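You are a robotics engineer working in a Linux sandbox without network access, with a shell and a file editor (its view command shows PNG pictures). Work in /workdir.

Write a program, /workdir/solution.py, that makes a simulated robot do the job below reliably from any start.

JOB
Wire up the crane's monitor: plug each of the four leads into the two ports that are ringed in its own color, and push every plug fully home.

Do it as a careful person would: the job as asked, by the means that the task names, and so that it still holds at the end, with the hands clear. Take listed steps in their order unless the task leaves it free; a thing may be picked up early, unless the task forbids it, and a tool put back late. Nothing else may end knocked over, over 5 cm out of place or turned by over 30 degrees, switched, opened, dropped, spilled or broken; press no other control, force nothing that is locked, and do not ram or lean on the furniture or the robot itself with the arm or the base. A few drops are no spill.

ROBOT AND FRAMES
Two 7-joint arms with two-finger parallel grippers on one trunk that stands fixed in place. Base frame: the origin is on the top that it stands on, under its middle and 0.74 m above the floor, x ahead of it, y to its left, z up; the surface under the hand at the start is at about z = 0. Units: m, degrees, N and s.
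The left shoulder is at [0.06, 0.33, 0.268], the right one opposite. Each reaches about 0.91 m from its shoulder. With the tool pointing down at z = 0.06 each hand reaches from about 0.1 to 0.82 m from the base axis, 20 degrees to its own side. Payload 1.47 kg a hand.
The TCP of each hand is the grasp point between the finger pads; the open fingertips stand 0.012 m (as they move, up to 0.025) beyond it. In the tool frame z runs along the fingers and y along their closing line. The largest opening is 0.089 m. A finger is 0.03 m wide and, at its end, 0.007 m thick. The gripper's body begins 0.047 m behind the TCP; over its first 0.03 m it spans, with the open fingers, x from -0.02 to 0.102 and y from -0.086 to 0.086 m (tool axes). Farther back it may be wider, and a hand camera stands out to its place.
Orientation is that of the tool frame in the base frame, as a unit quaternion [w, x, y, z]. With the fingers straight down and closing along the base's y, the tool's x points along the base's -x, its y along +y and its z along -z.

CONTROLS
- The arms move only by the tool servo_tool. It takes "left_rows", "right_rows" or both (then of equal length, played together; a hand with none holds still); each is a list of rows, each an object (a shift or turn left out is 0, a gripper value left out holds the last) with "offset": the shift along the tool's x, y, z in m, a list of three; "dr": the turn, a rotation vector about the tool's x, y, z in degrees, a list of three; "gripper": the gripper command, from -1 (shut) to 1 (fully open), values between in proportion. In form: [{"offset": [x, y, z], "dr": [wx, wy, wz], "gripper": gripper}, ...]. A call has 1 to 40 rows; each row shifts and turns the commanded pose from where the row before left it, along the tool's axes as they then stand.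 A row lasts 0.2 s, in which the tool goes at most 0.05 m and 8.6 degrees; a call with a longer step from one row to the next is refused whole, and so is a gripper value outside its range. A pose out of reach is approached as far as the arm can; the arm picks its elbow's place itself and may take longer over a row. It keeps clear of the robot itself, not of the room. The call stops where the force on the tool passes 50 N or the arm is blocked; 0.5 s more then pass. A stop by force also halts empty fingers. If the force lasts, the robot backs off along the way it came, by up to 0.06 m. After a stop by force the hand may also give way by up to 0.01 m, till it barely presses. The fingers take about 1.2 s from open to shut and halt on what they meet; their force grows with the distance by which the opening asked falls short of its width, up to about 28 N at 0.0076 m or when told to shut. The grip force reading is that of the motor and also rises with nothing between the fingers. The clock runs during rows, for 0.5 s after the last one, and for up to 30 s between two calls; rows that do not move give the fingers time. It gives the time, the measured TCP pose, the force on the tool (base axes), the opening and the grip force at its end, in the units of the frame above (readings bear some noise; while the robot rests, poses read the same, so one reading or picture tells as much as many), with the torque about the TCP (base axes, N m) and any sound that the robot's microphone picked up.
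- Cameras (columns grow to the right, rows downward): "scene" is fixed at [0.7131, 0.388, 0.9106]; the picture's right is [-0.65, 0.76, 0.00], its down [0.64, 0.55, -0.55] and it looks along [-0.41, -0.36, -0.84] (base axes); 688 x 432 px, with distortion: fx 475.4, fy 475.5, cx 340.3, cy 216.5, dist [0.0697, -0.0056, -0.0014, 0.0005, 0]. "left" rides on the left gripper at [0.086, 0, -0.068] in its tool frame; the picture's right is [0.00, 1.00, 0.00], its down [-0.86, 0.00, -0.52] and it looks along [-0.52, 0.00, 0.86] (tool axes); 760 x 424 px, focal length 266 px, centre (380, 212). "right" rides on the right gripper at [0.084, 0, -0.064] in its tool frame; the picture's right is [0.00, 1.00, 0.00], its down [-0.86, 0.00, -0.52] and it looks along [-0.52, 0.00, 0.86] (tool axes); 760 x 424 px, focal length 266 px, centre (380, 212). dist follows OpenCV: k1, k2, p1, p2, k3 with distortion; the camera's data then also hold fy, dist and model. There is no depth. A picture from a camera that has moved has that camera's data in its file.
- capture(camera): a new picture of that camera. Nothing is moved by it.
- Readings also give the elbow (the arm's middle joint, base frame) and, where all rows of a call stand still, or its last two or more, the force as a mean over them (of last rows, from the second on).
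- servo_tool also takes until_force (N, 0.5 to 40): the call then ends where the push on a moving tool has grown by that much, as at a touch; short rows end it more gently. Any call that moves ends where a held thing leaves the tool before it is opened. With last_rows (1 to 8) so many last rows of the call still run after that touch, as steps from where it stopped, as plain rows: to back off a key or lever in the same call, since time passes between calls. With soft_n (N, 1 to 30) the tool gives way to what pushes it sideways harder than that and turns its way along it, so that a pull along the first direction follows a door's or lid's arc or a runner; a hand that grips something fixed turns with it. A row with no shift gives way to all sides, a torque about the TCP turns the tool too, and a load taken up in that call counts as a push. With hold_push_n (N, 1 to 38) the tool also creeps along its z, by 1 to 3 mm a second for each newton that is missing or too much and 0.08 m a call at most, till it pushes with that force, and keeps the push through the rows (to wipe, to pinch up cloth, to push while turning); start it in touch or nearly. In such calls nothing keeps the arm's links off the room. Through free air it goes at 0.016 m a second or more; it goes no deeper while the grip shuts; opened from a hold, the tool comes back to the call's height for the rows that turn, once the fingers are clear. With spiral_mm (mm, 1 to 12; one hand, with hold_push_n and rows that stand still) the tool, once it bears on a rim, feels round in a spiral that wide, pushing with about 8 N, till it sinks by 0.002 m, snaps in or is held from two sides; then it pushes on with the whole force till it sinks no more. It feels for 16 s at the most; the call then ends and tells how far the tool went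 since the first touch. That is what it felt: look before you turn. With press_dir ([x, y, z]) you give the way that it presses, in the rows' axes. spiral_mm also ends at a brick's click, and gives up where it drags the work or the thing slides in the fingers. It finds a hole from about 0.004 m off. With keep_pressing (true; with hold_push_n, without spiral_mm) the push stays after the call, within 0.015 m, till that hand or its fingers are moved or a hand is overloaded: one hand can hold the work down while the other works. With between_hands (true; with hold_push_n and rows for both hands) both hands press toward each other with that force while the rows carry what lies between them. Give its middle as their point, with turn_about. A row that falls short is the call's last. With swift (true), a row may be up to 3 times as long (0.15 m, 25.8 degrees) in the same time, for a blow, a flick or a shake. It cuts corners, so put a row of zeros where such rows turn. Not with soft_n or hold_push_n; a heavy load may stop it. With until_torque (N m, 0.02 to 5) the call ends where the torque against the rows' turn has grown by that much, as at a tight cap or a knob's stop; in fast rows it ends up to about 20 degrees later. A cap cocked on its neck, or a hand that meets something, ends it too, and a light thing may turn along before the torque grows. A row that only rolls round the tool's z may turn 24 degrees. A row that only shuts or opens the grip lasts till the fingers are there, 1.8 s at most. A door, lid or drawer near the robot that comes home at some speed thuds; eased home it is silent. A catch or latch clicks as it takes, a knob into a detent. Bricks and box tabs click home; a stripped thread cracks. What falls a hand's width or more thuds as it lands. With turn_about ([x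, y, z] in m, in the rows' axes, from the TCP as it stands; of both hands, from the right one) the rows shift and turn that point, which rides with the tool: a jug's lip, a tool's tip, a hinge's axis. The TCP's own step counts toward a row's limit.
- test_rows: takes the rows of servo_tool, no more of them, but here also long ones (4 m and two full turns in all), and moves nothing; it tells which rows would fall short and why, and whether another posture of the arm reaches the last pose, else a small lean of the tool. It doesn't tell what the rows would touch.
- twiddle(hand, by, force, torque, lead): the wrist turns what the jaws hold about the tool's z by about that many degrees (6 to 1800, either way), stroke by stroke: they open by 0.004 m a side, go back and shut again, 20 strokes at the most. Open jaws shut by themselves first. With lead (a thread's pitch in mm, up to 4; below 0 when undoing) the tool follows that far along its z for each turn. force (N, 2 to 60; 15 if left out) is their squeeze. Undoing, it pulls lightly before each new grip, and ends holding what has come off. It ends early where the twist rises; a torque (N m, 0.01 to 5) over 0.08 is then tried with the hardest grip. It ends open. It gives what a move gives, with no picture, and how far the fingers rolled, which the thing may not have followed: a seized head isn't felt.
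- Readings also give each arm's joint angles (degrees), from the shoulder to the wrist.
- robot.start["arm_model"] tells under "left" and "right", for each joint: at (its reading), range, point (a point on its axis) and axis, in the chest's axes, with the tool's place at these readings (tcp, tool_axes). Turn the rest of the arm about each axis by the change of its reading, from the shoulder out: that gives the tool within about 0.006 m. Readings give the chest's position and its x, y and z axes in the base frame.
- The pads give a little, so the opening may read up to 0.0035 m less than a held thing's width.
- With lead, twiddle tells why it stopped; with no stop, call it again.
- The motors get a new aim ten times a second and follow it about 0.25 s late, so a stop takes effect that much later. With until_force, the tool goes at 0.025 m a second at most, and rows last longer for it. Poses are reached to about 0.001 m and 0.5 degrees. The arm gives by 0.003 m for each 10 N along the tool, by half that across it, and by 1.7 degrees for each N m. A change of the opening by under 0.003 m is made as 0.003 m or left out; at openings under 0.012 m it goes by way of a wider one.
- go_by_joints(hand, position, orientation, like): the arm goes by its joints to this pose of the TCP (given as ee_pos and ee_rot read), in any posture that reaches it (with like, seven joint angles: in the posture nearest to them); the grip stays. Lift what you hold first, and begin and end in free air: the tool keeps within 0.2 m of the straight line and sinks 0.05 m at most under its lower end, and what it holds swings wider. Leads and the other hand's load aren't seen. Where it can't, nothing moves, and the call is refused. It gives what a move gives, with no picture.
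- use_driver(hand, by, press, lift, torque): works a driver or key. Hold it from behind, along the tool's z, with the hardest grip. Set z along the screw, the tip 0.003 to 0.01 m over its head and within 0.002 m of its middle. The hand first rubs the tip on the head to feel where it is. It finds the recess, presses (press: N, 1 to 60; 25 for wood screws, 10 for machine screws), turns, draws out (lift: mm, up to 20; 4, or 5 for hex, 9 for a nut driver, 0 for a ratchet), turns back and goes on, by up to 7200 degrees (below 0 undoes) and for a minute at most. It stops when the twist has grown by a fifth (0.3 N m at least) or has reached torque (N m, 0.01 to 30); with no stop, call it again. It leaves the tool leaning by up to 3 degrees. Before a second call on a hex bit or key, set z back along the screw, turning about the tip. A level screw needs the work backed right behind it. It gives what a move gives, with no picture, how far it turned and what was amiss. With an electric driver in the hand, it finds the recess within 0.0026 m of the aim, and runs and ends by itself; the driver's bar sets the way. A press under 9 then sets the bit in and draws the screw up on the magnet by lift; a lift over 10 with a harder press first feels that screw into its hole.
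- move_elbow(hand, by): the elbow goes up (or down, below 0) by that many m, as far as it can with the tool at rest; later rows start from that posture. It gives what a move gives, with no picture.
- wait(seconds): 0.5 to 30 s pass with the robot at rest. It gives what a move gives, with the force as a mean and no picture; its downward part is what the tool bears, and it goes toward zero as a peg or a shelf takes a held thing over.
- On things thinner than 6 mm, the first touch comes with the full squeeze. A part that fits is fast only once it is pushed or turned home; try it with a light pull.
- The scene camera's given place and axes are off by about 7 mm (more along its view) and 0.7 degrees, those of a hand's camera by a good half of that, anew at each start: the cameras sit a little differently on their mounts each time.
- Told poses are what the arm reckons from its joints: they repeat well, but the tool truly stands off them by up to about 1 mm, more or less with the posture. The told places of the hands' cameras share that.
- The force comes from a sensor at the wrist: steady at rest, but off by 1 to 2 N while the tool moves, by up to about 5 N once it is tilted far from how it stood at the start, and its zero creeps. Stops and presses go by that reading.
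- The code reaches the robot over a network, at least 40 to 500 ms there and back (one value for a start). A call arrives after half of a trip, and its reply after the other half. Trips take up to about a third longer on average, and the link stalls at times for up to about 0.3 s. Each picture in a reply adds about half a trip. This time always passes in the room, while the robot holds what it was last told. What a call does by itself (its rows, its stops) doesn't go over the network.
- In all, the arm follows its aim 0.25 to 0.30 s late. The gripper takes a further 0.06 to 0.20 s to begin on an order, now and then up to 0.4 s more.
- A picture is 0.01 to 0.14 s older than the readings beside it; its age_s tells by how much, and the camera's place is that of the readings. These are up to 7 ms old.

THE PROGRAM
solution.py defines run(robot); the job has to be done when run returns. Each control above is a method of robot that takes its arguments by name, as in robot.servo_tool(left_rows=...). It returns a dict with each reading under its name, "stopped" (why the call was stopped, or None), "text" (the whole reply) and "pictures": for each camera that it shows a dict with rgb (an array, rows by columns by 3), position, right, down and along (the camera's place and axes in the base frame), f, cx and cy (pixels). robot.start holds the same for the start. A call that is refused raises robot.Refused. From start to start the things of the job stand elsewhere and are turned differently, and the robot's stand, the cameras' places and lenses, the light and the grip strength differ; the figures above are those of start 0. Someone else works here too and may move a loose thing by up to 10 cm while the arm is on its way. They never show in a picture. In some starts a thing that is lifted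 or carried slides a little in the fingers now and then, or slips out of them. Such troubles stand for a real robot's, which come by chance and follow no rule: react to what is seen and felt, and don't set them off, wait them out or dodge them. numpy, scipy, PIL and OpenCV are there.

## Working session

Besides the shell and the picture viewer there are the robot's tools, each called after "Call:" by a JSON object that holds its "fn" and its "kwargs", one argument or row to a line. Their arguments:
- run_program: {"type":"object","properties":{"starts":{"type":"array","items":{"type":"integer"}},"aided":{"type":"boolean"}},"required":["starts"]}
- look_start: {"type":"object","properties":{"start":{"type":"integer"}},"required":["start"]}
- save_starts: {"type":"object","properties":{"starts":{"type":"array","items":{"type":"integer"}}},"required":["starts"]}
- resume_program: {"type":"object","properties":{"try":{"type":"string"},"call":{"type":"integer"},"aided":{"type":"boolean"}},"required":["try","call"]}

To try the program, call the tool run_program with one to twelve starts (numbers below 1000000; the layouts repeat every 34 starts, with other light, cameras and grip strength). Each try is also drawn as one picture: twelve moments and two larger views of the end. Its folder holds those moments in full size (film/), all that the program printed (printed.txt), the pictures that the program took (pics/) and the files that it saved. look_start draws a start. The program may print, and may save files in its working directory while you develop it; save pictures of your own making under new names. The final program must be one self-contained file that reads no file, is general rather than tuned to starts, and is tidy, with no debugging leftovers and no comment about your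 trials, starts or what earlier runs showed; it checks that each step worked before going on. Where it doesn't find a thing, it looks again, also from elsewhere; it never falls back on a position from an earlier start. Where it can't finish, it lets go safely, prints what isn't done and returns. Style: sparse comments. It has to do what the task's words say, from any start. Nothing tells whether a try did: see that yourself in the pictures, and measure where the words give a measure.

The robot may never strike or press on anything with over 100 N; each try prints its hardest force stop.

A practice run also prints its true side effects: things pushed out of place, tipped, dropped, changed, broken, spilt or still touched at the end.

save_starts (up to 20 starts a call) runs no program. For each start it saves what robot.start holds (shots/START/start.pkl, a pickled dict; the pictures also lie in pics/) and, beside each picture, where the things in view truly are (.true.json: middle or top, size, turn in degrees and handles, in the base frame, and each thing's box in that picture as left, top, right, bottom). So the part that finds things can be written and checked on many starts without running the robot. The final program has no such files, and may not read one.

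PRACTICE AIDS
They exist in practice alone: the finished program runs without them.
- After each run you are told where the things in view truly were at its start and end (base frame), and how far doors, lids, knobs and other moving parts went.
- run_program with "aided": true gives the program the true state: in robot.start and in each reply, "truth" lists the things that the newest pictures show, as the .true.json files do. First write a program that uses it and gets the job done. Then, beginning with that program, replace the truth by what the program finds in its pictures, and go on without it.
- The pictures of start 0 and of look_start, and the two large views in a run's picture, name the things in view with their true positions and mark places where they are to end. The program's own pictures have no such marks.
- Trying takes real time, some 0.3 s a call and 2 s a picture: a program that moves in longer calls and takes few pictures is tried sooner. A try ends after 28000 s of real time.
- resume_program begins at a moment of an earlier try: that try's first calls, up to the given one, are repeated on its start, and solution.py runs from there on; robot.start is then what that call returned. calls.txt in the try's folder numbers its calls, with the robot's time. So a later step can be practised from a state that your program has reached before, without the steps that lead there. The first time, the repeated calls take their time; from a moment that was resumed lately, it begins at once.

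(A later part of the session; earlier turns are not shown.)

View /tmp/m.png

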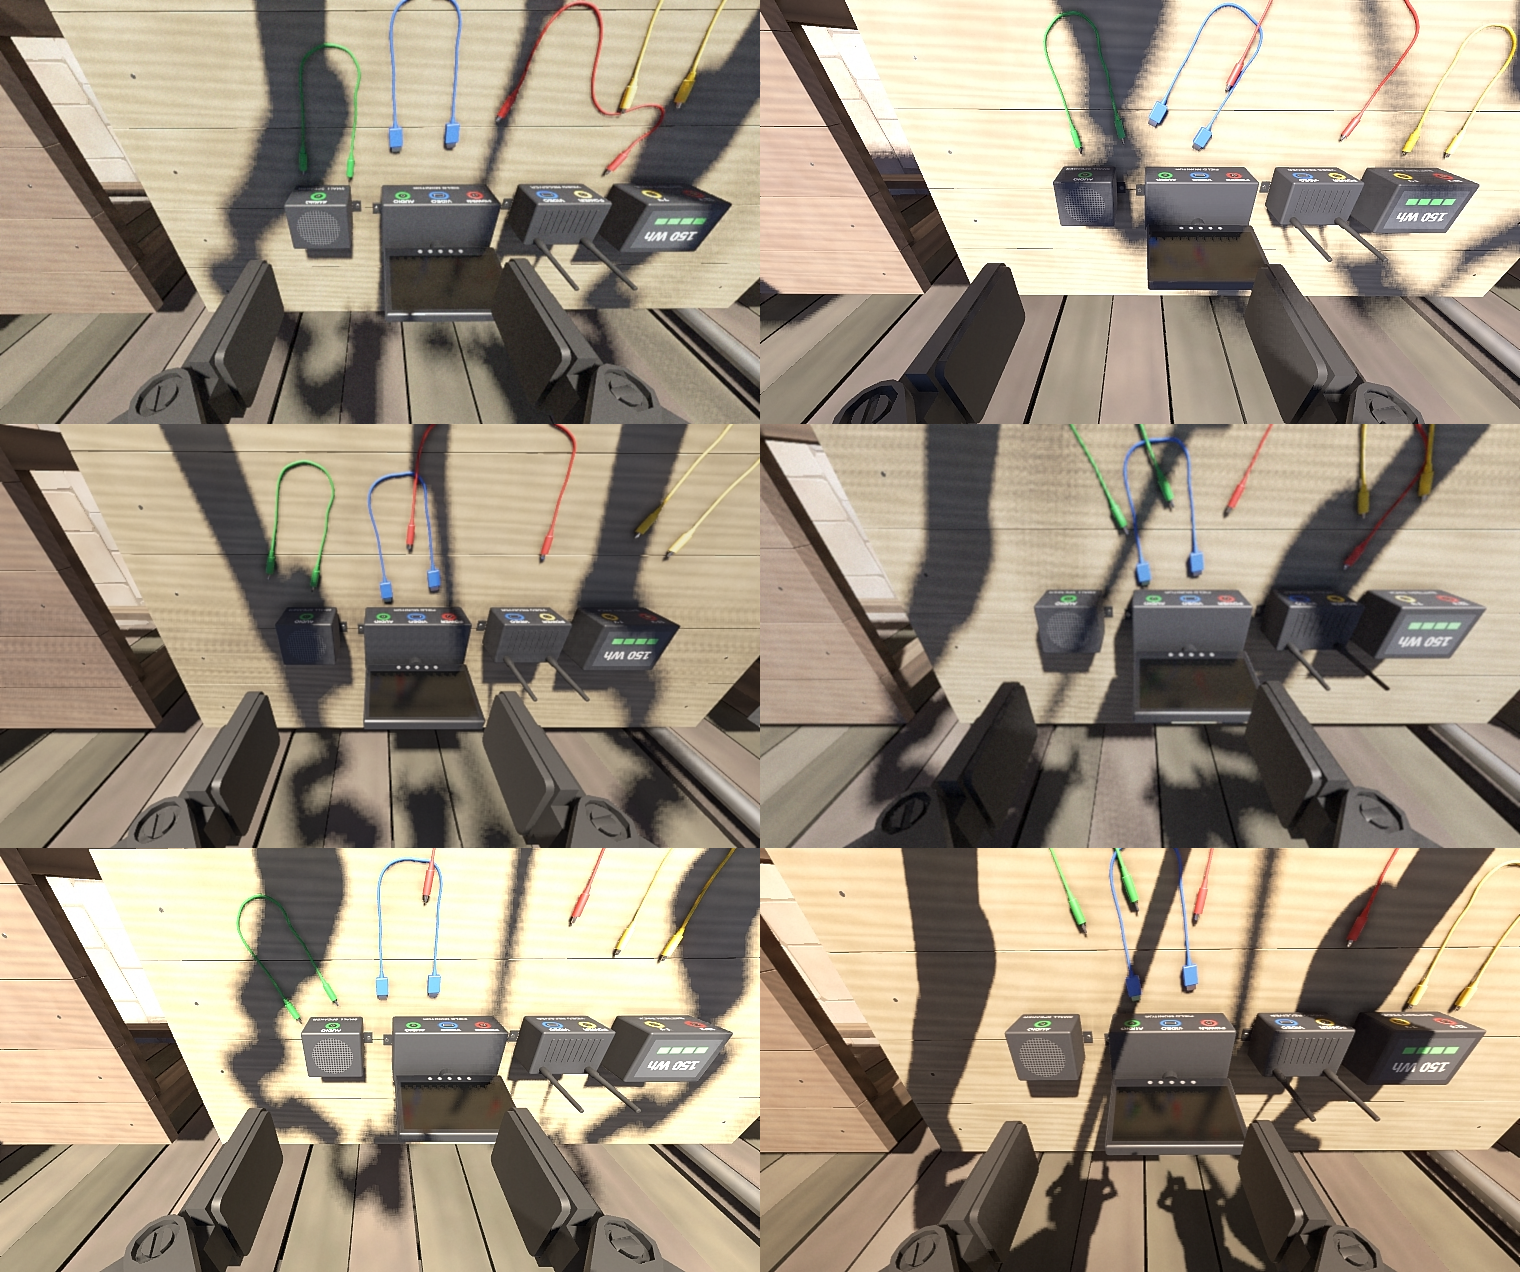

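```bash
mkdir -p /workdir/dev; cd /workdir; cat > dev/lib0.py <<'EOF'
import numpy as np, pickle, time
from scipy.spatial.transform import Rotation as Rot
DOWN=np.diag([-1.,1.,-1.])
def ori(yaw=0,pitch=0,roll=0):
    return Rot.from_euler('ZYX',[yaw,-pitch,roll],degrees=True).as_matrix()@DOWN
class Bot:
    def __init__(s,robot):
        s.r=robot; s.last=robot.start; s.shots=[]
    def pose(s,h):
        q=s.last[h+'_ee_rot']
        return np.array(s.last[h+'_ee_pos']),Rot.from_quat([q[1],q[2],q[3],q[0]]).as_matrix()
    def rows(s,h,p,R,step=0.04,turn=7,g=None):
        p0,R0=s.pose(h)
        rv=Rot.from_matrix(R0.T@R).as_rotvec()
        n=max(1,int(np.ceil(max(np.linalg.norm(p-p0)/step,np.degrees(np.linalg.norm(rv))/turn))))
        out=[];Rc=R0
        for i in range(n):
            row={'offset':(Rc.T@(p-p0)/n).tolist(),'dr':np.degrees(rv/n).tolist()}
            if g is not None: row['gripper']=g
            out.append(row); Rc=Rc@Rot.from_rotvec(rv/n).as_matrix()
        return out
    def move(s,h,p,R,step=0.04,turn=7,g=None,**kw):
        p=np.array(p,float)
        t=time.time()
        s.last=s.r.servo_tool(**{h+'_rows':s.rows(h,p,R,step,turn,g)},**kw)
        p1,R1=s.pose(h)
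        print('move',h,p.round(4),'err',((p1-p)*1000).round(1),np.degrees(Rot.from_matrix(R1@R.T).as_rotvec()).round(2),s.last['stopped'],s.last[h+'_contact_force'],s.last[h+'_joint angles'],s.last[h+'_gripper_width'],list(s.last.get('pictures',{})),'t',s.last['time'],round(time.time()-t,1))
        return s.last
    def shot(s,h):
        t=time.time()
        r=s.r.capture(camera=h)
        s.shots.append((h,r))
        print('shot',h,list(r.keys()) if len(s.shots)==1 else '',round(time.time()-t,1))
        return r
EOF
cat dev/lib0.py > solution.py; cat >> solution.py <<'EOF'
def run(robot):
    b=Bot(robot)
    r=b.move('left',[0.40,0.25,0.15],ori(0,0)); print(r['text'])
    print(b.shot('left')['text'])
    b.move('right',[0.40,-0.2,0.15],ori(0,0)); b.shot('right')
    b.move('left',[0.42,0.27,0.06],ori(0,10)); b.shot('left')
    b.move('right',[0.42,-0.22,0.06],ori(0,10)); b.shot('right')
    b.move('left',[0.43,0.12,0.06],ori(0,10)); b.shot('left')
    b.move('right',[0.43,-0.09,0.06],ori(0,10)); b.shot('right')
    b.move('right',[0.384,-0.064,0.04],ori(0,0)); b.shot('right')
    b.move('left',[0.376,0.203,0.04],ori(0,0)); b.shot('left')
    b.move('right',[0.40,-0.11,0.06],ori(0,-25)); b.shot('right')
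    b.move('right',[0.40,-0.25,0.06],ori(0,-25)); b.shot('right')
    b.move('left',[0.40,0.25,0.06],ori(0,-25)); b.shot('left')
    b.shot('scene')
    pickle.dump(b.shots,open('shots.pkl','wb'))
EOF
```

```text
(no output)
```

Call:
{"fn": "run_program", "kwargs": {
  "starts": [0],
  "aided": true
}}

```text
start 0: the program ran to its end; ended at 17 s after 23 calls; force stops 0; side effects: none; picture: runs/002_start0/film.png
truly, at the start (base frame, m): yellow lead middle [0.276, 0.354, 0.003]; yellow plug middle [0.383, 0.391, 0.006], turned -92.0 degrees; yellow plug middle [0.381, 0.311, 0.006], turned -92.0 degrees; red lead middle [0.23, 0.12, 0.002]; red plug middle [0.376, 0.203, 0.006], turned -103.0 degrees; red plug middle [0.322, -0.021, 0.006], turned -103.0 degrees; blue lead middle [0.27, -0.099, 0.003]; blue plug middle [0.384, -0.064, 0.006], turned -95.0 degrees; blue plug middle [0.376, -0.154, 0.006], turned -95.0 degrees; green lead middle [0.264, -0.286, 0.003]; green plug middle [0.357, -0.217, 0.006], turned -74.0 degrees; green plug middle [0.38, -0.293, 0.006], turned -74.0 degrees
truly, at the end (base frame, m): yellow lead middle [0.276, 0.354, 0.003]; yellow plug middle [0.383, 0.391, 0.006], turned -92.0 degrees; yellow plug middle [0.381, 0.311, 0.006], turned -92.0 degrees; red lead middle [0.23, 0.12, 0.002]; red plug middle [0.376, 0.203, 0.006], turned -103.0 degrees; red plug middle [0.322, -0.021, 0.006], turned -103.0 degrees; blue lead middle [0.27, -0.099, 0.003]; blue plug middle [0.384, -0.064, 0.006], turned -95.0 degrees; blue plug middle [0.376, -0.154, 0.006], turned -95.0 degrees; green lead middle [0.264, -0.286, 0.003]; green plug middle [0.357, -0.217, 0.006], turned -74.0 degrees; green plug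 middle [0.38, -0.293, 0.006], turned -74.0 degrees
left_torque: [-0.02, -0.03, -0.02]
left_gripper_width: 0.0888
left_grasp_force: 0.1
left_joint angles: [63.6, -25.9, -49.3, 147.1, -24.4, 53.1, -147.5]
left_elbow: [0.0521, 0.4351, 0.5468]
right_ee_pos: [0.3615, -0.1515, 0.4008]
right_ee_rot: [0.0, 0.001, 1.0, 0.0]
right_contact_force: [0.0, 0.0, 0.1]
right_torque: [0.0, 0.0, 0.0]
right_gripper_width: 0.0888
right_grasp_force: 0.2
right_joint angles: [56.6, -24.6, -19.0, 110.8, -7.8, 92.6, -141.0]
right_elbow: [0.0321, -0.4038, 0.555]
left joints allow a turn about the tool's z of: [60.0, -350.0]
chest position: [0.0, -0.0001, 0.2679]
chest axes: [[1.0, 0.0, 0.0], [0.0, 1.0, 0.0], [0.0, 0.0, 1.0]]
shot left ['stopped', 'text', 'taken', 'truth', 'pictures'] 0.6
taken
move right [ 0.4  -0.2   0.15] err [-0.6  0.5  0.2] [ 0.    0.11 -0.11] None [0.1, 0.4, 0.1] [52.1, -16.3, -30.7, 145.1, -10.8, 49.6, -150.4] 0.0888 [] t 4.0 1.0
shot right  0.5
move left [0.42 0.27 0.06] err [0.4 0.7 0.2] [-0.12  0.24  0.1 ] None [-0.2, -0.3, 0.1] [66.1, -8.3, -60.7, 157.5, -26.0, 18.5, -150.7] 0.0888 [] t 5.3 0.6
shot left  0.7
move right [ 0.42 -0.22  0.06] err [ 0.7 -0.4  0. ] [-0.02  0.02  0.23] None [-0.3, 0.0, 0.0] [49.5, -3.0, -33.5, 155.8, -14.4, 17.6, -150.8] 0.0888 [] t 6.7 0.7
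shot right  0.5
move left [0.43 0.12 0.06] err [-1.  -0.6 -0.8] [-0.12  0.13  0.1 ] None [0.1, -0.3, 0.0] [78.4, 8.0, -46.1, 145.7, 1.3, 20.3, -148.1] 0.0888 [] t 8.4 0.8
shot left  0.5
move right [ 0.43 -0.09  0.06] err [ 0.3  1.  -0.8] [-0.13  0.02  0.22] None [-0.2, -0.4, -0.2] [57.1, 8.8, -22.3, 141.9, -6.5, 22.0, -139.0] 0.0888 [] t 9.8 0.6
shot right  0.4
move right [ 0.384 -0.064  0.04 ] err [-0.4 -0.4  0.6] [ 0.46 -0.11 -0.34] None [-0.1, 0.2, -0.3] [59.7, 11.1, -19.7, 139.9, 8.2, 29.5, -146.5] 0.0888 [] t 10.9 0.5
shot right  0.6
move left [0.376 0.203 0.04 ] err [0.3 0.2 0.5] [ 0.11 -0.11 -0.23] None [0.4, -0.2, -0.1] [71.6, -1.9, -50.3, 155.5, -3.6, 25.7, -155.6] 0.0888 [] t 12.3 0.6
shot left  0.4
move right [ 0.4  -0.11  0.06] err [-0.3  0.1  0.9] [-0.29  0.18  0.3 ] None [0.7, 0.3, -0.8] [45.2, 20.7, -18.9, 119.9, 18.8, 65.1, -165.8] 0.0888 [] t 13.8 0.6
shot right  0.4
move right [ 0.4  -0.25  0.06] err [-0.2  1.   0.1] [ 0.14 -0.18  0.09] None [0.9, 0.7, -0.3] [25.3, 12.8, -14.7, 130.7, 8.6, 61.8, -175.7] 0.0888 [] t 15.3 0.7
shot right  0.4
move left [0.4  0.25 0.06] err [-0.3 -0.2 -0.2] [ 0.05 -0.04  0.22] None [0.3, -0.2, -0.2] [24.0, 12.8, -13.6, 130.6, 8.3, 61.9, -175.2] 0.0888 [] t 16.7 0.7
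shot left  0.7
shot scene  0.6
```

```bash
cd /workdir; ls -R runs/002_start0 | head -80; cat runs/002_start0/printed.txt | head -40; cat runs/002_start0/calls.txt
```

```text
runs/002_start0:
calls.txt
film
film.png
pics
printed.txt
shots.pkl
solution.py

runs/002_start0/film:
00_0s.png
01_0s.png
02_5s.png
03_5s.png
04_11s.png
05_11s.png
06_17s.png
07_17s.png
08_17s.png
09_17s.png
10_17s.png
11_17s.png

runs/002_start0/pics:
000_left.json
000_left.png
000_right.json
000_right.png
000_scene.json
000_scene.png
002_left.json
002_left.png
004_right.json
004_right.png
007_left.json
007_left.png
009_right.json
009_right.png
011_left.json
011_left.png
013_right.json
013_right.png
016_right.json
016_right.png
018_left.json
018_left.png
020_right.json
020_right.png
022_right.json
022_right.png
025_left.json
025_left.png
026_scene.json
026_scene.png
move left [0.4  0.25 0.15] err [-0.4  0.5  0.1] [0.   0.11 0.  ] None [-0.1, 0.1, 0.2] [63.6, -25.9, -49.3, 147.1, -24.4, 53.1, -147.5] 0.0888 [] t 1.9 0.9
time: 1.9
left_ee_pos: [0.3996, 0.2505, 0.1501]
left_ee_rot: [-0.001, 0.0, 1.0, 0.0]
left_contact_force: [-0.1, 0.1, 0.2]
left_torque: [-0.02, -0.03, -0.02]
left_gripper_width: 0.0888
left_grasp_force: 0.1
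left_joint angles: [63.6, -25.9, -49.3, 147.1, -24.4, 53.1, -147.5]
left_elbow: [0.0521, 0.4351, 0.5468]
right_ee_pos: [0.3615, -0.1515, 0.4008]
right_ee_rot: [0.0, 0.001, 1.0, 0.0]
right_contact_force: [0.0, 0.0, 0.1]
right_torque: [0.0, 0.0, 0.0]
right_gripper_width: 0.0888
right_grasp_force: 0.2
right_joint angles: [56.6, -24.6, -19.0, 110.8, -7.8, 92.6, -141.0]
right_elbow: [0.0321, -0.4038, 0.555]
left joints allow a turn about the tool's z of: [60.0, -350.0]
chest position: [0.0, -0.0001, 0.2679]
chest axes: [[1.0, 0.0, 0.0], [0.0, 1.0, 0.0], [0.0, 0.0, 1.0]]
shot left ['stopped', 'text', 'taken', 'truth', 'pictures'] 0.6
taken
move right [ 0.4  -0.2   0.15] err [-0.6  0.5  0.2] [ 0.    0.11 -0.11] None [0.1, 0.4, 0.1] [52.1, -16.3, -30.7, 145.1, -10.8, 49.6, -150.4] 0.0888 [] t 4.0 1.0
shot right  0.5
move left [0.42 0.27 0.06] err [0.4 0.7 0.2] [-0.12  0.24  0.1 ] None [-0.2, -0.3, 0.1] [66.1, -8.3, -60.7, 157.5, -26.0, 18.5, -150.7] 0.0888 [] t 5.3 0.6
shot left  0.7
move right [ 0.42 -0.22  0.06] err [ 0.7 -0.4  0. ] [-0.02  0.02  0.23] None [-0.3, 0.0, 0.0] [49.5, -3.0, -33.5, 155.8, -14.4, 17.6, -150.8] 0.0888 [] t 6.7 0.7
shot right  0.5
move left [0.43 0.12 0.06] err [-1.  -0.6 -0.8] [-0.12  0.13  0.1 ] None [0.1, -0.3, 0.0] [78.4, 8.0, -46.1, 145.7, 1.3, 20.3, -148.1] 0.0888 [] t 8.4 0.8
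shot left  0.5
move right [ 0.43 -0.09  0.06] err [ 0.3  1.  -0.8] [-0.13  0.02  0.22] None [-0.2, -0.4, -0.2] [57.1, 8.8, -22.3, 141.9, -6.5, 22.0, -139.0] 0.0888 [] t 9.8 0.6
shot right  0.4
move right [ 0.384 -0.064  0.04 ] err [-0.4 -0.4  0.6] [ 0.46 -0.11 -0.34] None [-0.1, 0.2, -0.3] [59.7, 11.1, -19.7, 139.9, 8.2, 29.5, -146.5] 0.0888 [] t 10.9 0.5
shot right  0.6
move left [0.376 0.203 0.04 ] err [0.3 0.2 0.5] [ 0.11 -0.11 -0.23] None [0.4, -0.2, -0.1] [71.6, -1.9, -50.3, 155.5, -3.6, 25.7, -155.6] 0.0888 [] t 12.3 0.6
shot left  0.4
move right [ 0.4  -0.11  0.06] err [-0.3  0.1  0.9] [-0.29  0.18  0.3 ] None [0.7, 0.3, -0.8] [45.2, 20.7, -18.9, 119.9, 18.8, 65.1, -165.8] 0.0888 [] t 13.8 0.6
shot right  0.4
move right [ 0.4  -0.25  0.06] err [-0.2  1.   0.1] [ 0.14 -0.18  0.09] None [0.9, 0.7, -0.3] [25.3, 12.8, -14.7, 130.7, 8.6, 61.8, -175.7] 0.0888 [] t 15.3 0.7
1 1.9 s servo_tool
2 2.0 s capture
3 4.0 s servo_tool
4 4.0 s capture
5 5.3 s servo_tool
6 5.3 s capture
7 6.7 s servo_tool
8 6.7 s capture
9 8.4 s servo_tool
10 8.4 s capture
11 9.8 s servo_tool
12 9.9 s capture
13 10.9 s servo_tool
14 10.9 s capture
15 12.3 s servo_tool
16 12.3 s capture
17 13.8 s servo_tool
18 13.9 s capture
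19 15.3 s servo_tool
20 15.3 s capture
21 16.7 s servo_tool
22 16.8 s capture
23 16.9 s capture
```

```bash
cd /workdir; cat > dev/mont.py <<'EOF'
import sys,glob
from PIL import Image
def mont(files,out,cols=2,scale=1.0):
    ims=[Image.open(f).convert('RGB') for f in files]
    w=max(i.width for i in ims);h=max(i.height for i in ims)
    rows=(len(ims)+cols-1)//cols
    m=Image.new('RGB',(w*cols,h*rows))
    for k,i in enumerate(ims): m.paste(i,((k%cols)*w,(k//cols)*h))
    if scale!=1: m=m.resize((int(m.width*scale),int(m.height*scale)),Image.LANCZOS)
    m.save(out)
if __name__=='__main__':
    mont(sys.argv[2:],sys.argv[1])
EOF
cd runs/002_start0/pics; python3 ../../../dev/mont.py /tmp/m.png 007_left.png 009_right.png 011_left.png 013_right.png 016_right.png 018_left.png;  python3 ../../../dev/mont.py /tmp/m2.png 020_right.png 022_right.png 025_left.png 026_scene.png
```

```text
(no output)
```

View /tmp/m.png

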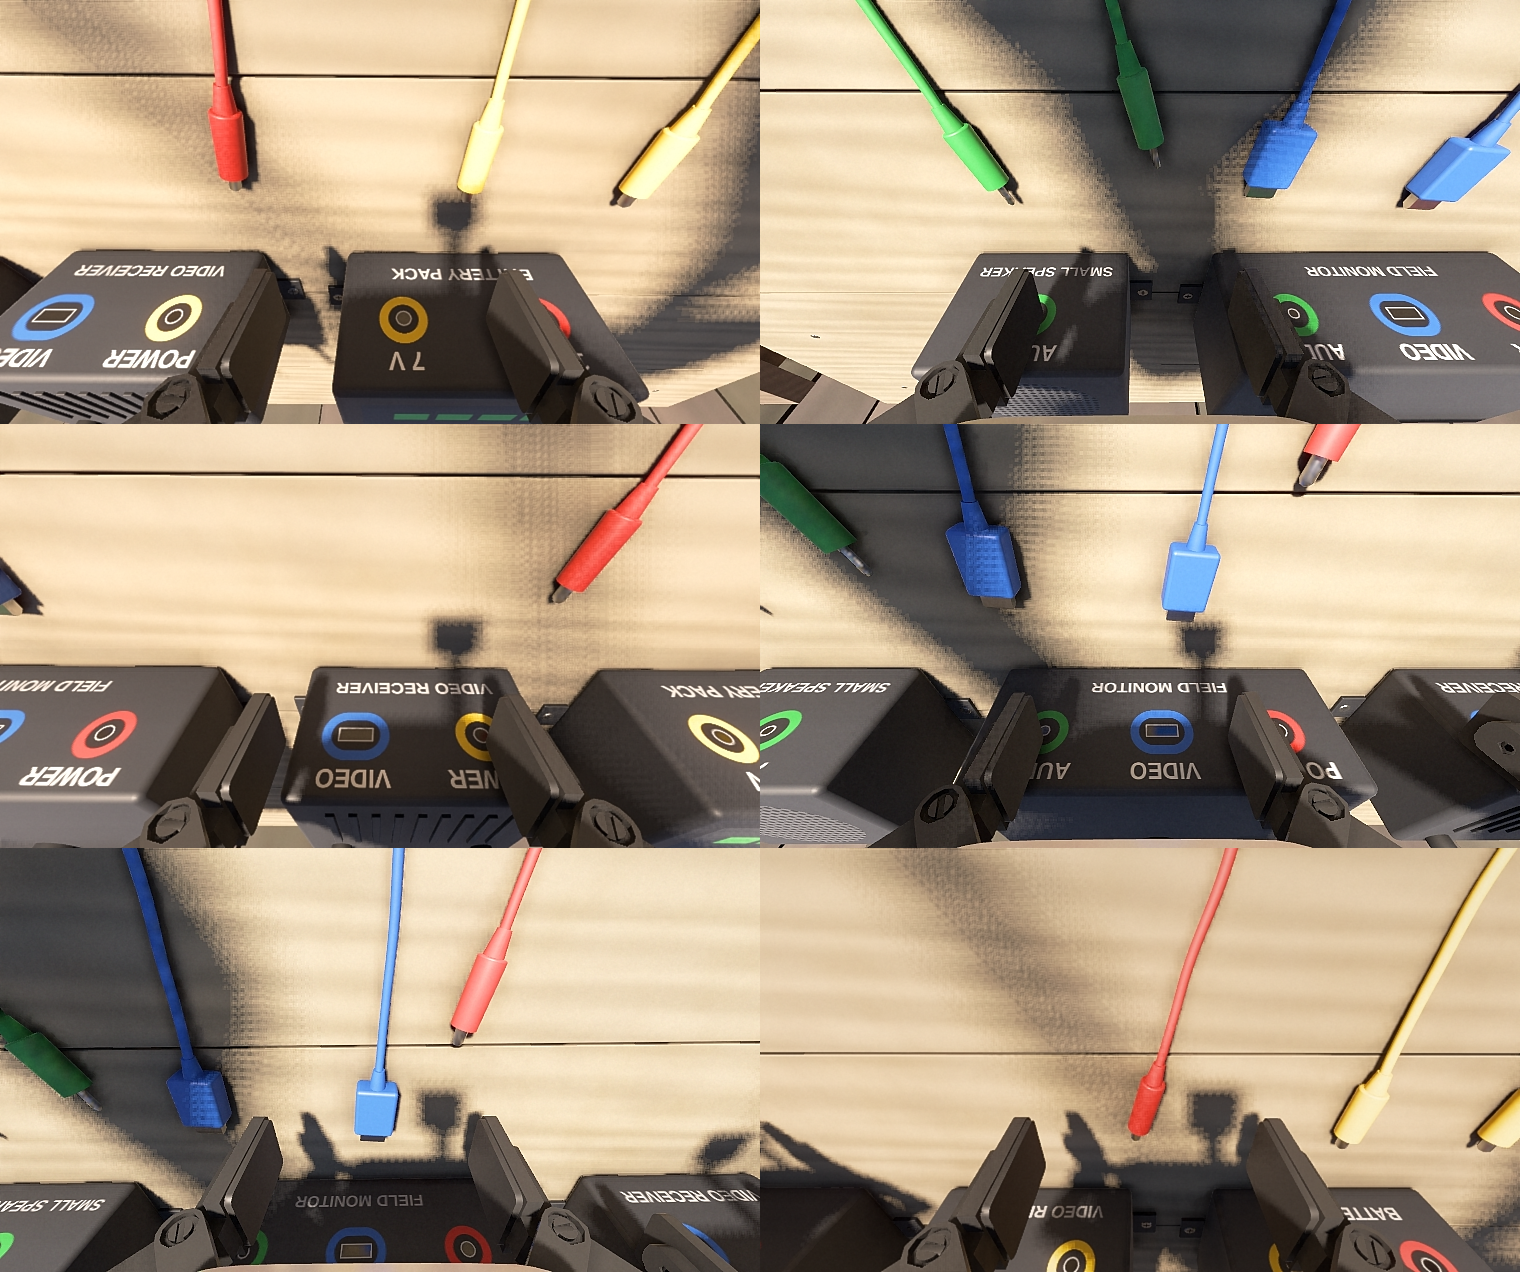

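View /tmp/m2.png

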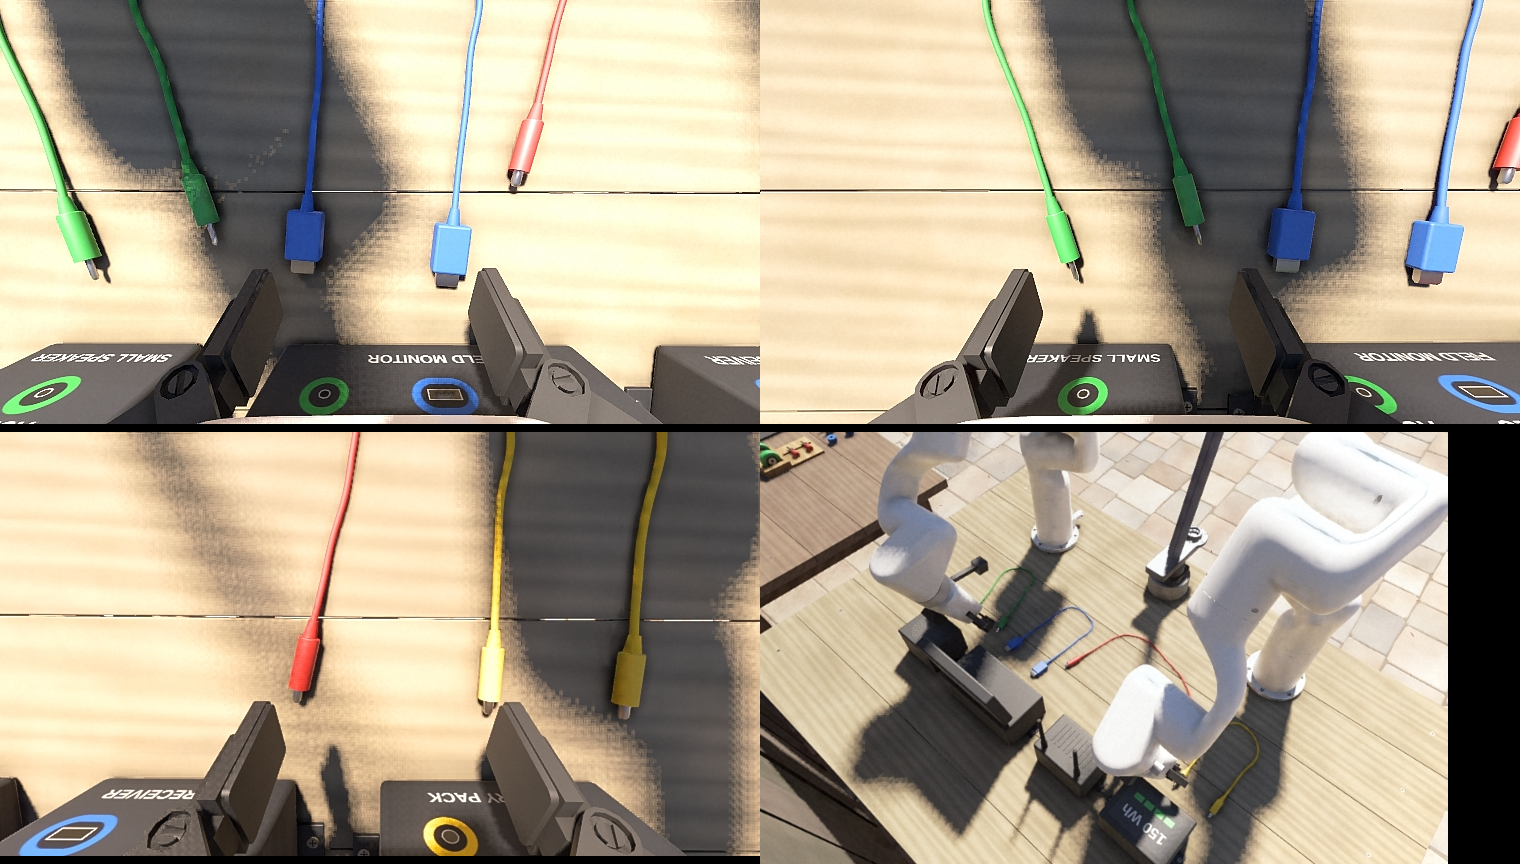

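```bash
cd /workdir/runs/002_start0/pics; python3 -c "
from PIL import Image
c=[('013_right.png',(350,270,470,360)),('007_left.png',(345,275,465,365)),('011_left.png',(295,265,415,355)),('022_right.png',(265,345,385,435)),('020_right.png',(390,200,510,290)),('020_right.png',(460,105,580,195)),('020_right.png',(30,190,150,280)),('025_left.png',(430,200,550,290)),('009_right.png',(635,120,755,210))]
m=Image.new('RGB',(480*3,360*3))
for k,(f,b) in enumerate(c): m.paste(Image.open(f).crop(b).resize((480,360),Image.BICUBIC),((k%3)*480,(k//3)*360))
m.save('/tmp/m.png')
"; python3 -c "
import pickle
s=pickle.load(open('/workdir/runs/002_start0/shots.pkl','rb'))
for h,r in s[2:5]: print(h,[t['name'] for t in r['truth']] if isinstance(r['truth'],list) else r['truth'],{k:v for k,v in r['pictures'][h].items() if k!='rgb'})
print(s[-1][1]['truth'])
"
```

```text
left ['yellow lead', 'yellow plug', 'yellow plug', 'red lead', 'red plug', 'red plug', 'blue lead', 'blue plug', 'blue plug', 'green lead', 'green plug', 'green plug'] {'position': array([0.3232, 0.2706, 0.1111]), 'right': array([-0.0013,  1.    , -0.0015]), 'down': array([0.7551, 0.002 , 0.6555]), 'along': array([ 6.555e-01, -2.000e-04, -7.551e-01]), 'f': 266.1, 'cx': 380.0, 'cy': 212.0, 'age_s': 0.046}
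right ['yellow lead', 'yellow plug', 'yellow plug', 'red lead', 'red plug', 'red plug', 'blue lead', 'blue plug', 'blue plug', 'green lead', 'green plug', 'green plug'] {'position': array([ 0.328 , -0.219 ,  0.1092]), 'right': array([-3.1e-03,  1.0e+00,  5.0e-04]), 'down': array([0.7524, 0.002 , 0.6587]), 'along': array([ 0.6587,  0.0023, -0.7524]), 'f': 266.1, 'cx': 380.0, 'cy': 212.0, 'age_s': 0.032}
left ['yellow lead', 'yellow plug', 'yellow plug', 'red lead', 'red plug', 'red plug', 'blue lead', 'blue plug', 'blue plug', 'green lead', 'green plug', 'green plug'] {'position': array([0.3319, 0.119 , 0.1101]), 'right': array([-7.0e-04,  1.0e+00, -1.9e-03]), 'down': array([0.7532, 0.0017, 0.6578]), 'along': array([ 0.6578, -0.001 , -0.7532]), 'f': 266.1, 'cx': 380.0, 'cy': 212.0, 'age_s': 0.018}
[{'name': 'yellow lead', 'centre': [0.276, 0.354, 0.003], 'corners': [[0.358, 0.312, 0.006], [0.361, 0.392, 0.006], [0.228, 0.389, 0.002], [0.216, 0.325, 0.002]], 'top_z': 0.006}, {'name': 'yellow plug', 'centre': [0.383, 0.391, 0.006], 'size': [0.012, 0.012, 0.05], 'yaw': -92.0, 'tilt': 90, 'foot_top_z': [0.0, 0.012]}, {'name': 'yellow plug', 'centre': [0.381, 0.311, 0.006], 'size': [0.012, 0.012, 0.05], 'yaw': -92.0, 'tilt': 90, 'foot_top_z': [0.0, 0.012]}, {'name': 'red lead', 'centre': [0.23, 0.12, 0.002], 'corners': [[0.3, -0.015, 0.006], [0.353, 0.208, 0.006], [0.23, 0.229, 0.002], [0.185, 0.024, 0.002]], 'top_z': 0.006}, {'name': 'red plug', 'centre': [0.376, 0.203, 0.006], 'size': [0.012, 0.012, 0.05], 'yaw': -103.0, 'tilt': 90, 'foot_top_z': [0.0, 0.012]}, {'name': 'red plug', 'centre': [0.322, -0.021, 0.006], 'size': [0.012, 0.012, 0.05], 'yaw': -103.0, 'tilt': 90, 'foot_top_z': [0.0, 0.012]}, {'name': 'blue lead', 'centre': [0.27, -0.099, 0.003], 'corners': [[0.354, -0.152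, 0.006], [0.362, -0.062, 0.006], [0.217, -0.057, 0.002], [0.212, -0.131, 0.002]], 'top_z': 0.006}, {'name': 'blue plug', 'centre': [0.384, -0.064, 0.006], 'size': [0.021, 0.012, 0.049], 'yaw': -95.0, 'tilt': 90, 'foot_top_z': [0.0, 0.012]}, {'name': 'blue plug', 'centre': [0.376, -0.154, 0.006], 'size': [0.021, 0.012, 0.049], 'yaw': -95.0, 'tilt': 90, 'foot_top_z': [0.0, 0.012]}, {'name': 'green lead', 'centre': [0.264, -0.286, 0.003], 'corners': [[0.227, -0.332, 0.002], [0.356, -0.301, 0.006], [0.333, -0.224, 0.006], [0.2, -0.274, 0.002]], 'top_z': 0.006}, {'name': 'green plug', 'centre': [0.357, -0.217, 0.006], 'size': [0.012, 0.012, 0.054], 'yaw': -74.0, 'tilt': 90, 'foot_top_z': [0.0, 0.012]}, {'name': 'green plug', 'centre': [0.38, -0.293, 0.006], 'size': [0.012, 0.012, 0.054], 'yaw': -74.0, 'tilt': 90, 'foot_top_z': [0.0, 0.012]}]
```

View /tmp/m.png

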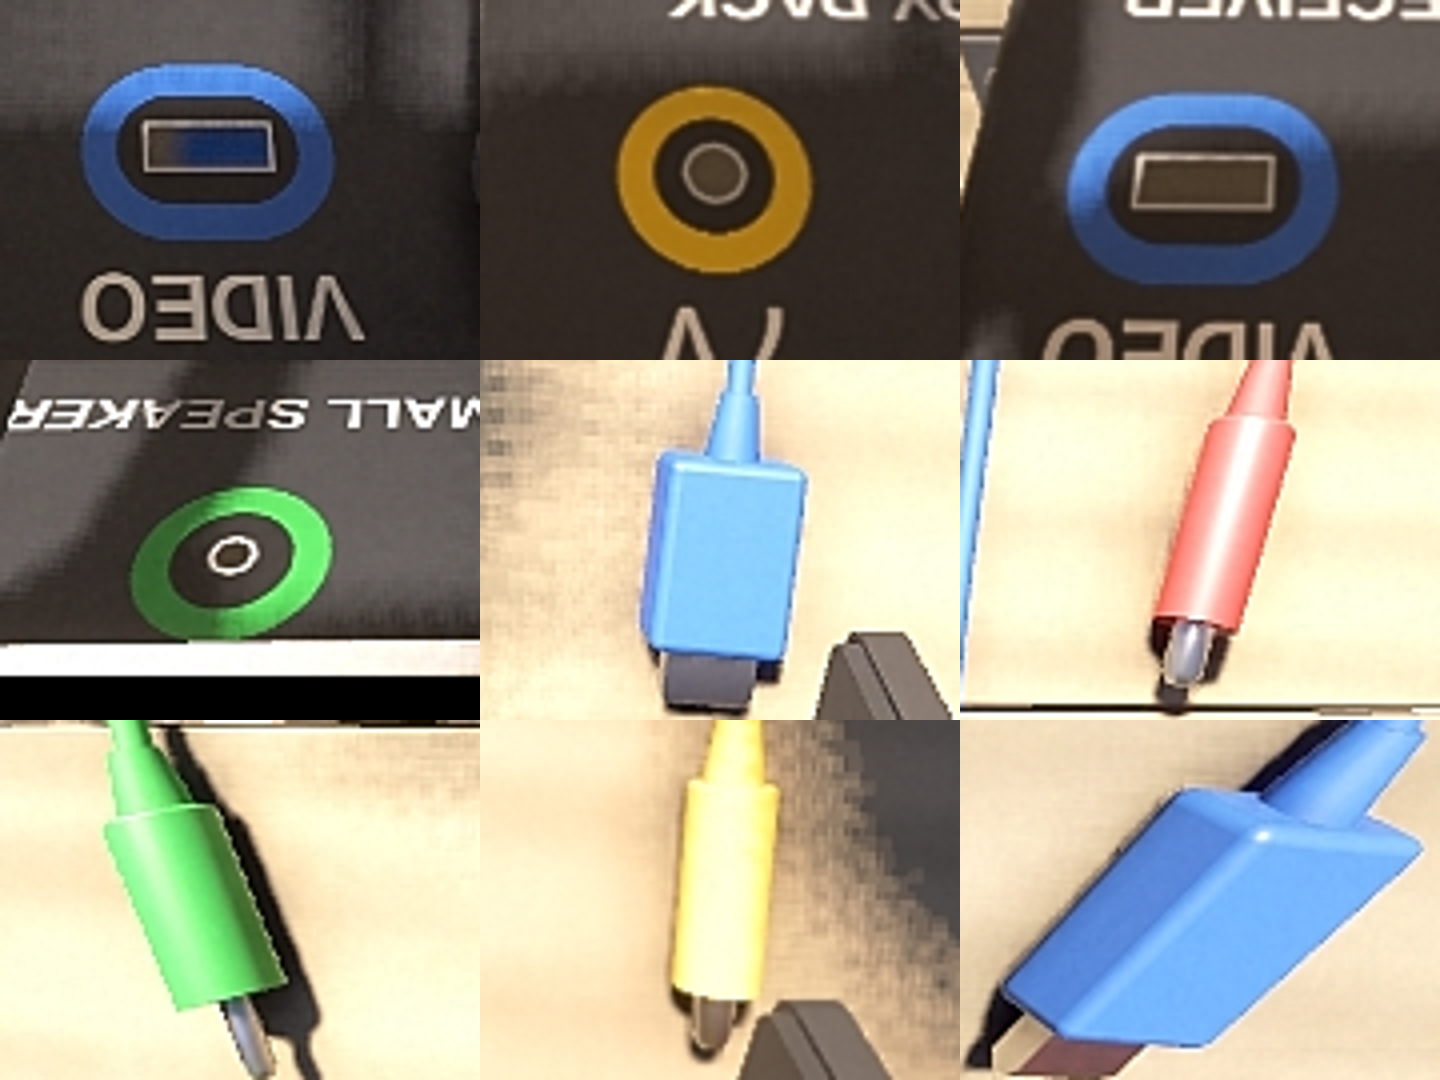

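```bash
cd /workdir; cat > dev/geo.py <<'EOF'
import numpy as np, cv2, pickle
def ray(c,u,v):
    d=np.array(c['along'])+np.array(c['right'])*(u-c['cx'])/c['f']+np.array(c['down'])*(v-c['cy'])/c['f']
    return d/np.linalg.norm(d)
def proj(c,P):
    d=np.asarray(P)-np.array(c['position'])
    z=d@np.array(c['along'])
    return np.stack([c['cx']+c['f']*(d@np.array(c['right']))/z,c['cy']+c['f']*(d@np.array(c['down']))/z],-1)
def tri(obs):
    A=np.zeros((3,3));b=np.zeros(3)
    for c,u,v in obs:
        d=ray(c,u,v);M=np.eye(3)-np.outer(d,d);A+=M;b+=M@c['position']
    P=np.linalg.solve(A,b)
    return P,[ (proj(c,P)-[u,v]).round(1) for c,u,v in obs]
def rect(c,o,eu,ev,w,h,res):
    U,V=np.meshgrid((np.arange(w)-w/2)*res,(np.arange(h)-h/2)*res)
    P=np.array(o)+U[...,None]*np.array(eu)+V[...,None]*np.array(ev)
    m=proj(c,P).astype(np.float32)
    return cv2.remap(c['rgb'],m[...,0],m[...,1],cv2.INTER_CUBIC)
EOF
cat > /tmp/a.py <<'EOF'
import sys; sys.path.insert(0,'/workdir/dev')
from geo import *
s=pickle.load(open('/workdir/runs/002_start0/shots.pkl','rb'))
C=[r['pictures'][h] for h,r in s]
# 2:007L 3:009R 4:011L 5:013R 6:016R 7:018L 8:020R 9:022R 10:025L
print('mon video',tri([(C[3],645,313),(C[5],402.5,306.5),(C[6],356,403),(C[8],445,394)]))
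print('rec video',tri([(C[2],56,316),(C[4],355.5,310.5),(C[10],72,404)]))
print('bat 7v',tri([(C[2],403.5,318),(C[4],722,313),(C[10],450,405)]))
print('rec pw',tri([(C[2],174,317),(C[7],312,403)]))
print('mon audio',tri([(C[3],537,313),(C[8],324,394)]))
import cv2
o=[rect(C[5],[0.466,-0.082,0.035],[0,-1,0],[0,0,-1],800,500,0.0002),rect(C[2],[0.466,0.28,0.035],[0,-1,0],[0,0,-1],800,500,0.0002)]
o2=[rect(C[8],[0.37,-0.09,0.006],[1,0,0],[0,-1,0],800,800,0.0002),rect(C[9],[0.37,-0.25,0.006],[1,0,0],[0,-1,0],800,800,0.0002)]
cv2.imwrite('/tmp/m.png',np.vstack([np.hstack(o),np.hstack(o2)])[...,::-1])
EOF
python3 /tmp/a.py
```

```text
mon video (array([ 0.45771714, -0.07662572,  0.03760881]), [array([ 5.5, -4.3]), array([-1.3, -5.5]), array([-1.9,  0.3]), array([ 0.6, 12.5])])
rec video (array([0.45185451, 0.10708851, 0.04452185]), [array([0.7, 1.1]), array([-0.1, -0.6]), array([-0.4, -0.8])])
bat 7v (array([0.45145184, 0.28214782, 0.04535746]), [array([-0.7,  1. ]), array([-0.7, -1.2]), array([0.9, 0. ])])
rec pw (array([0.45278961, 0.16515855, 0.04070614]), [array([ 2.7, -5.8]), array([-1.6,  6.5])])
mon audio (array([ 0.45455505, -0.13665103,  0.03867693]), [array([ 2.6, -5.7]), array([-3.9,  7.2])])
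```

View /tmp/m.png

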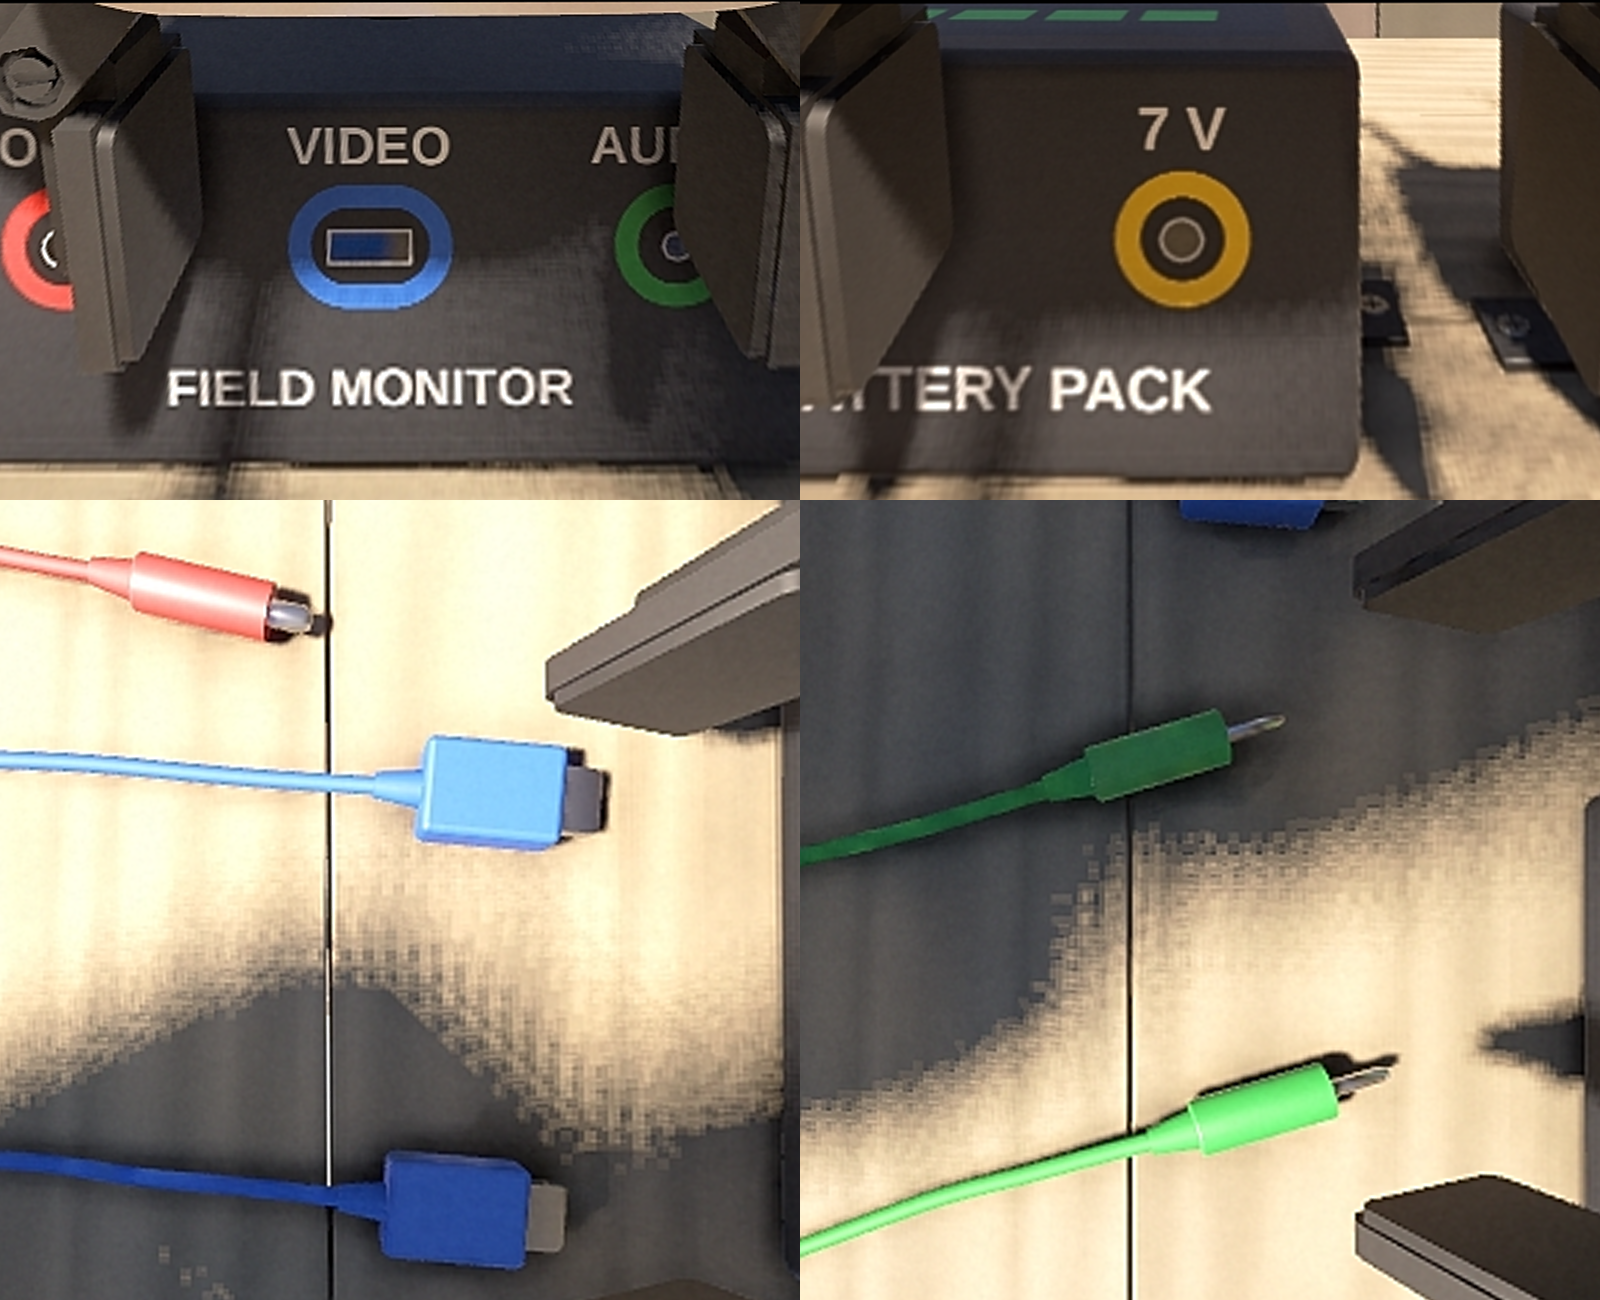

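```bash
cd /workdir; cat dev/lib0.py > solution.py; cat >> solution.py <<'EOF'
def run(robot):
    b=Bot(robot)
    out=[]
    for h,sg in (('left',1),('right',-1)):
        o='right' if h=='left' else 'left'
        b.move(o,[0.30,-sg*0.40,0.3],ori(0,0))
        ys=[0.30,0.13,-0.02] if h=='left' else [-0.23,-0.08,0.1]
        for y in ys:
            for (dy,z,x,yaw,pitch,roll) in [(0,0.12,0.40,0,25,0),(-0.06*sg,0.11,0.40,25*sg,20,0),(0.06*sg,0.11,0.40,-20*sg,20,0),(0,0.10,0.36,0,0,0),(0,0.16,0.34,0,20,15),(0,0.09,0.41,0,30,-10)]:
                r=b.move(h,[x,y+dy,z],ori(yaw,pitch,roll))
                r=robot.wait(seconds=0.5); b.last=r
                s=b.shot(h)
                out.append((h,b.pose(h),r[h+'_joint angles'],s['pictures'][h]))
        for p,yaw in [([0.39,0.38*sg,0.03],-36*sg),([0.33,0.48*sg,0.03],-30*sg),([0.41,0.53*sg,0.03],-10*sg),([0.3,0.25*sg,0.03],-60*sg),([0.3,0.25*sg,0.03],80*sg),([0.25,-0.1*sg,0.03],-36*sg),([0.25,-0.1*sg,0.03],36*sg),([0.25,0.2*sg,0.03],-36*sg)]:
            b.move(h,[p[0],p[1],0.15],ori(0,0))
            t=robot.test_rows(**{h+'_rows':b.rows(h,np.array(p),ori(yaw,0))})
            print('TEST',h,p,yaw,{k:v for k,v in t.items() if k not in('truth',)})
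            b.move(h,[p[0],p[1],0.06],ori(yaw,0)); print(b.last[h+'_elbow'])
        b.move(h,[0.3,0.2*sg,0.2],ori(0,0))
    pickle.dump(out,open('shots.pkl','wb'))
EOF
```

```text
(no output)
```

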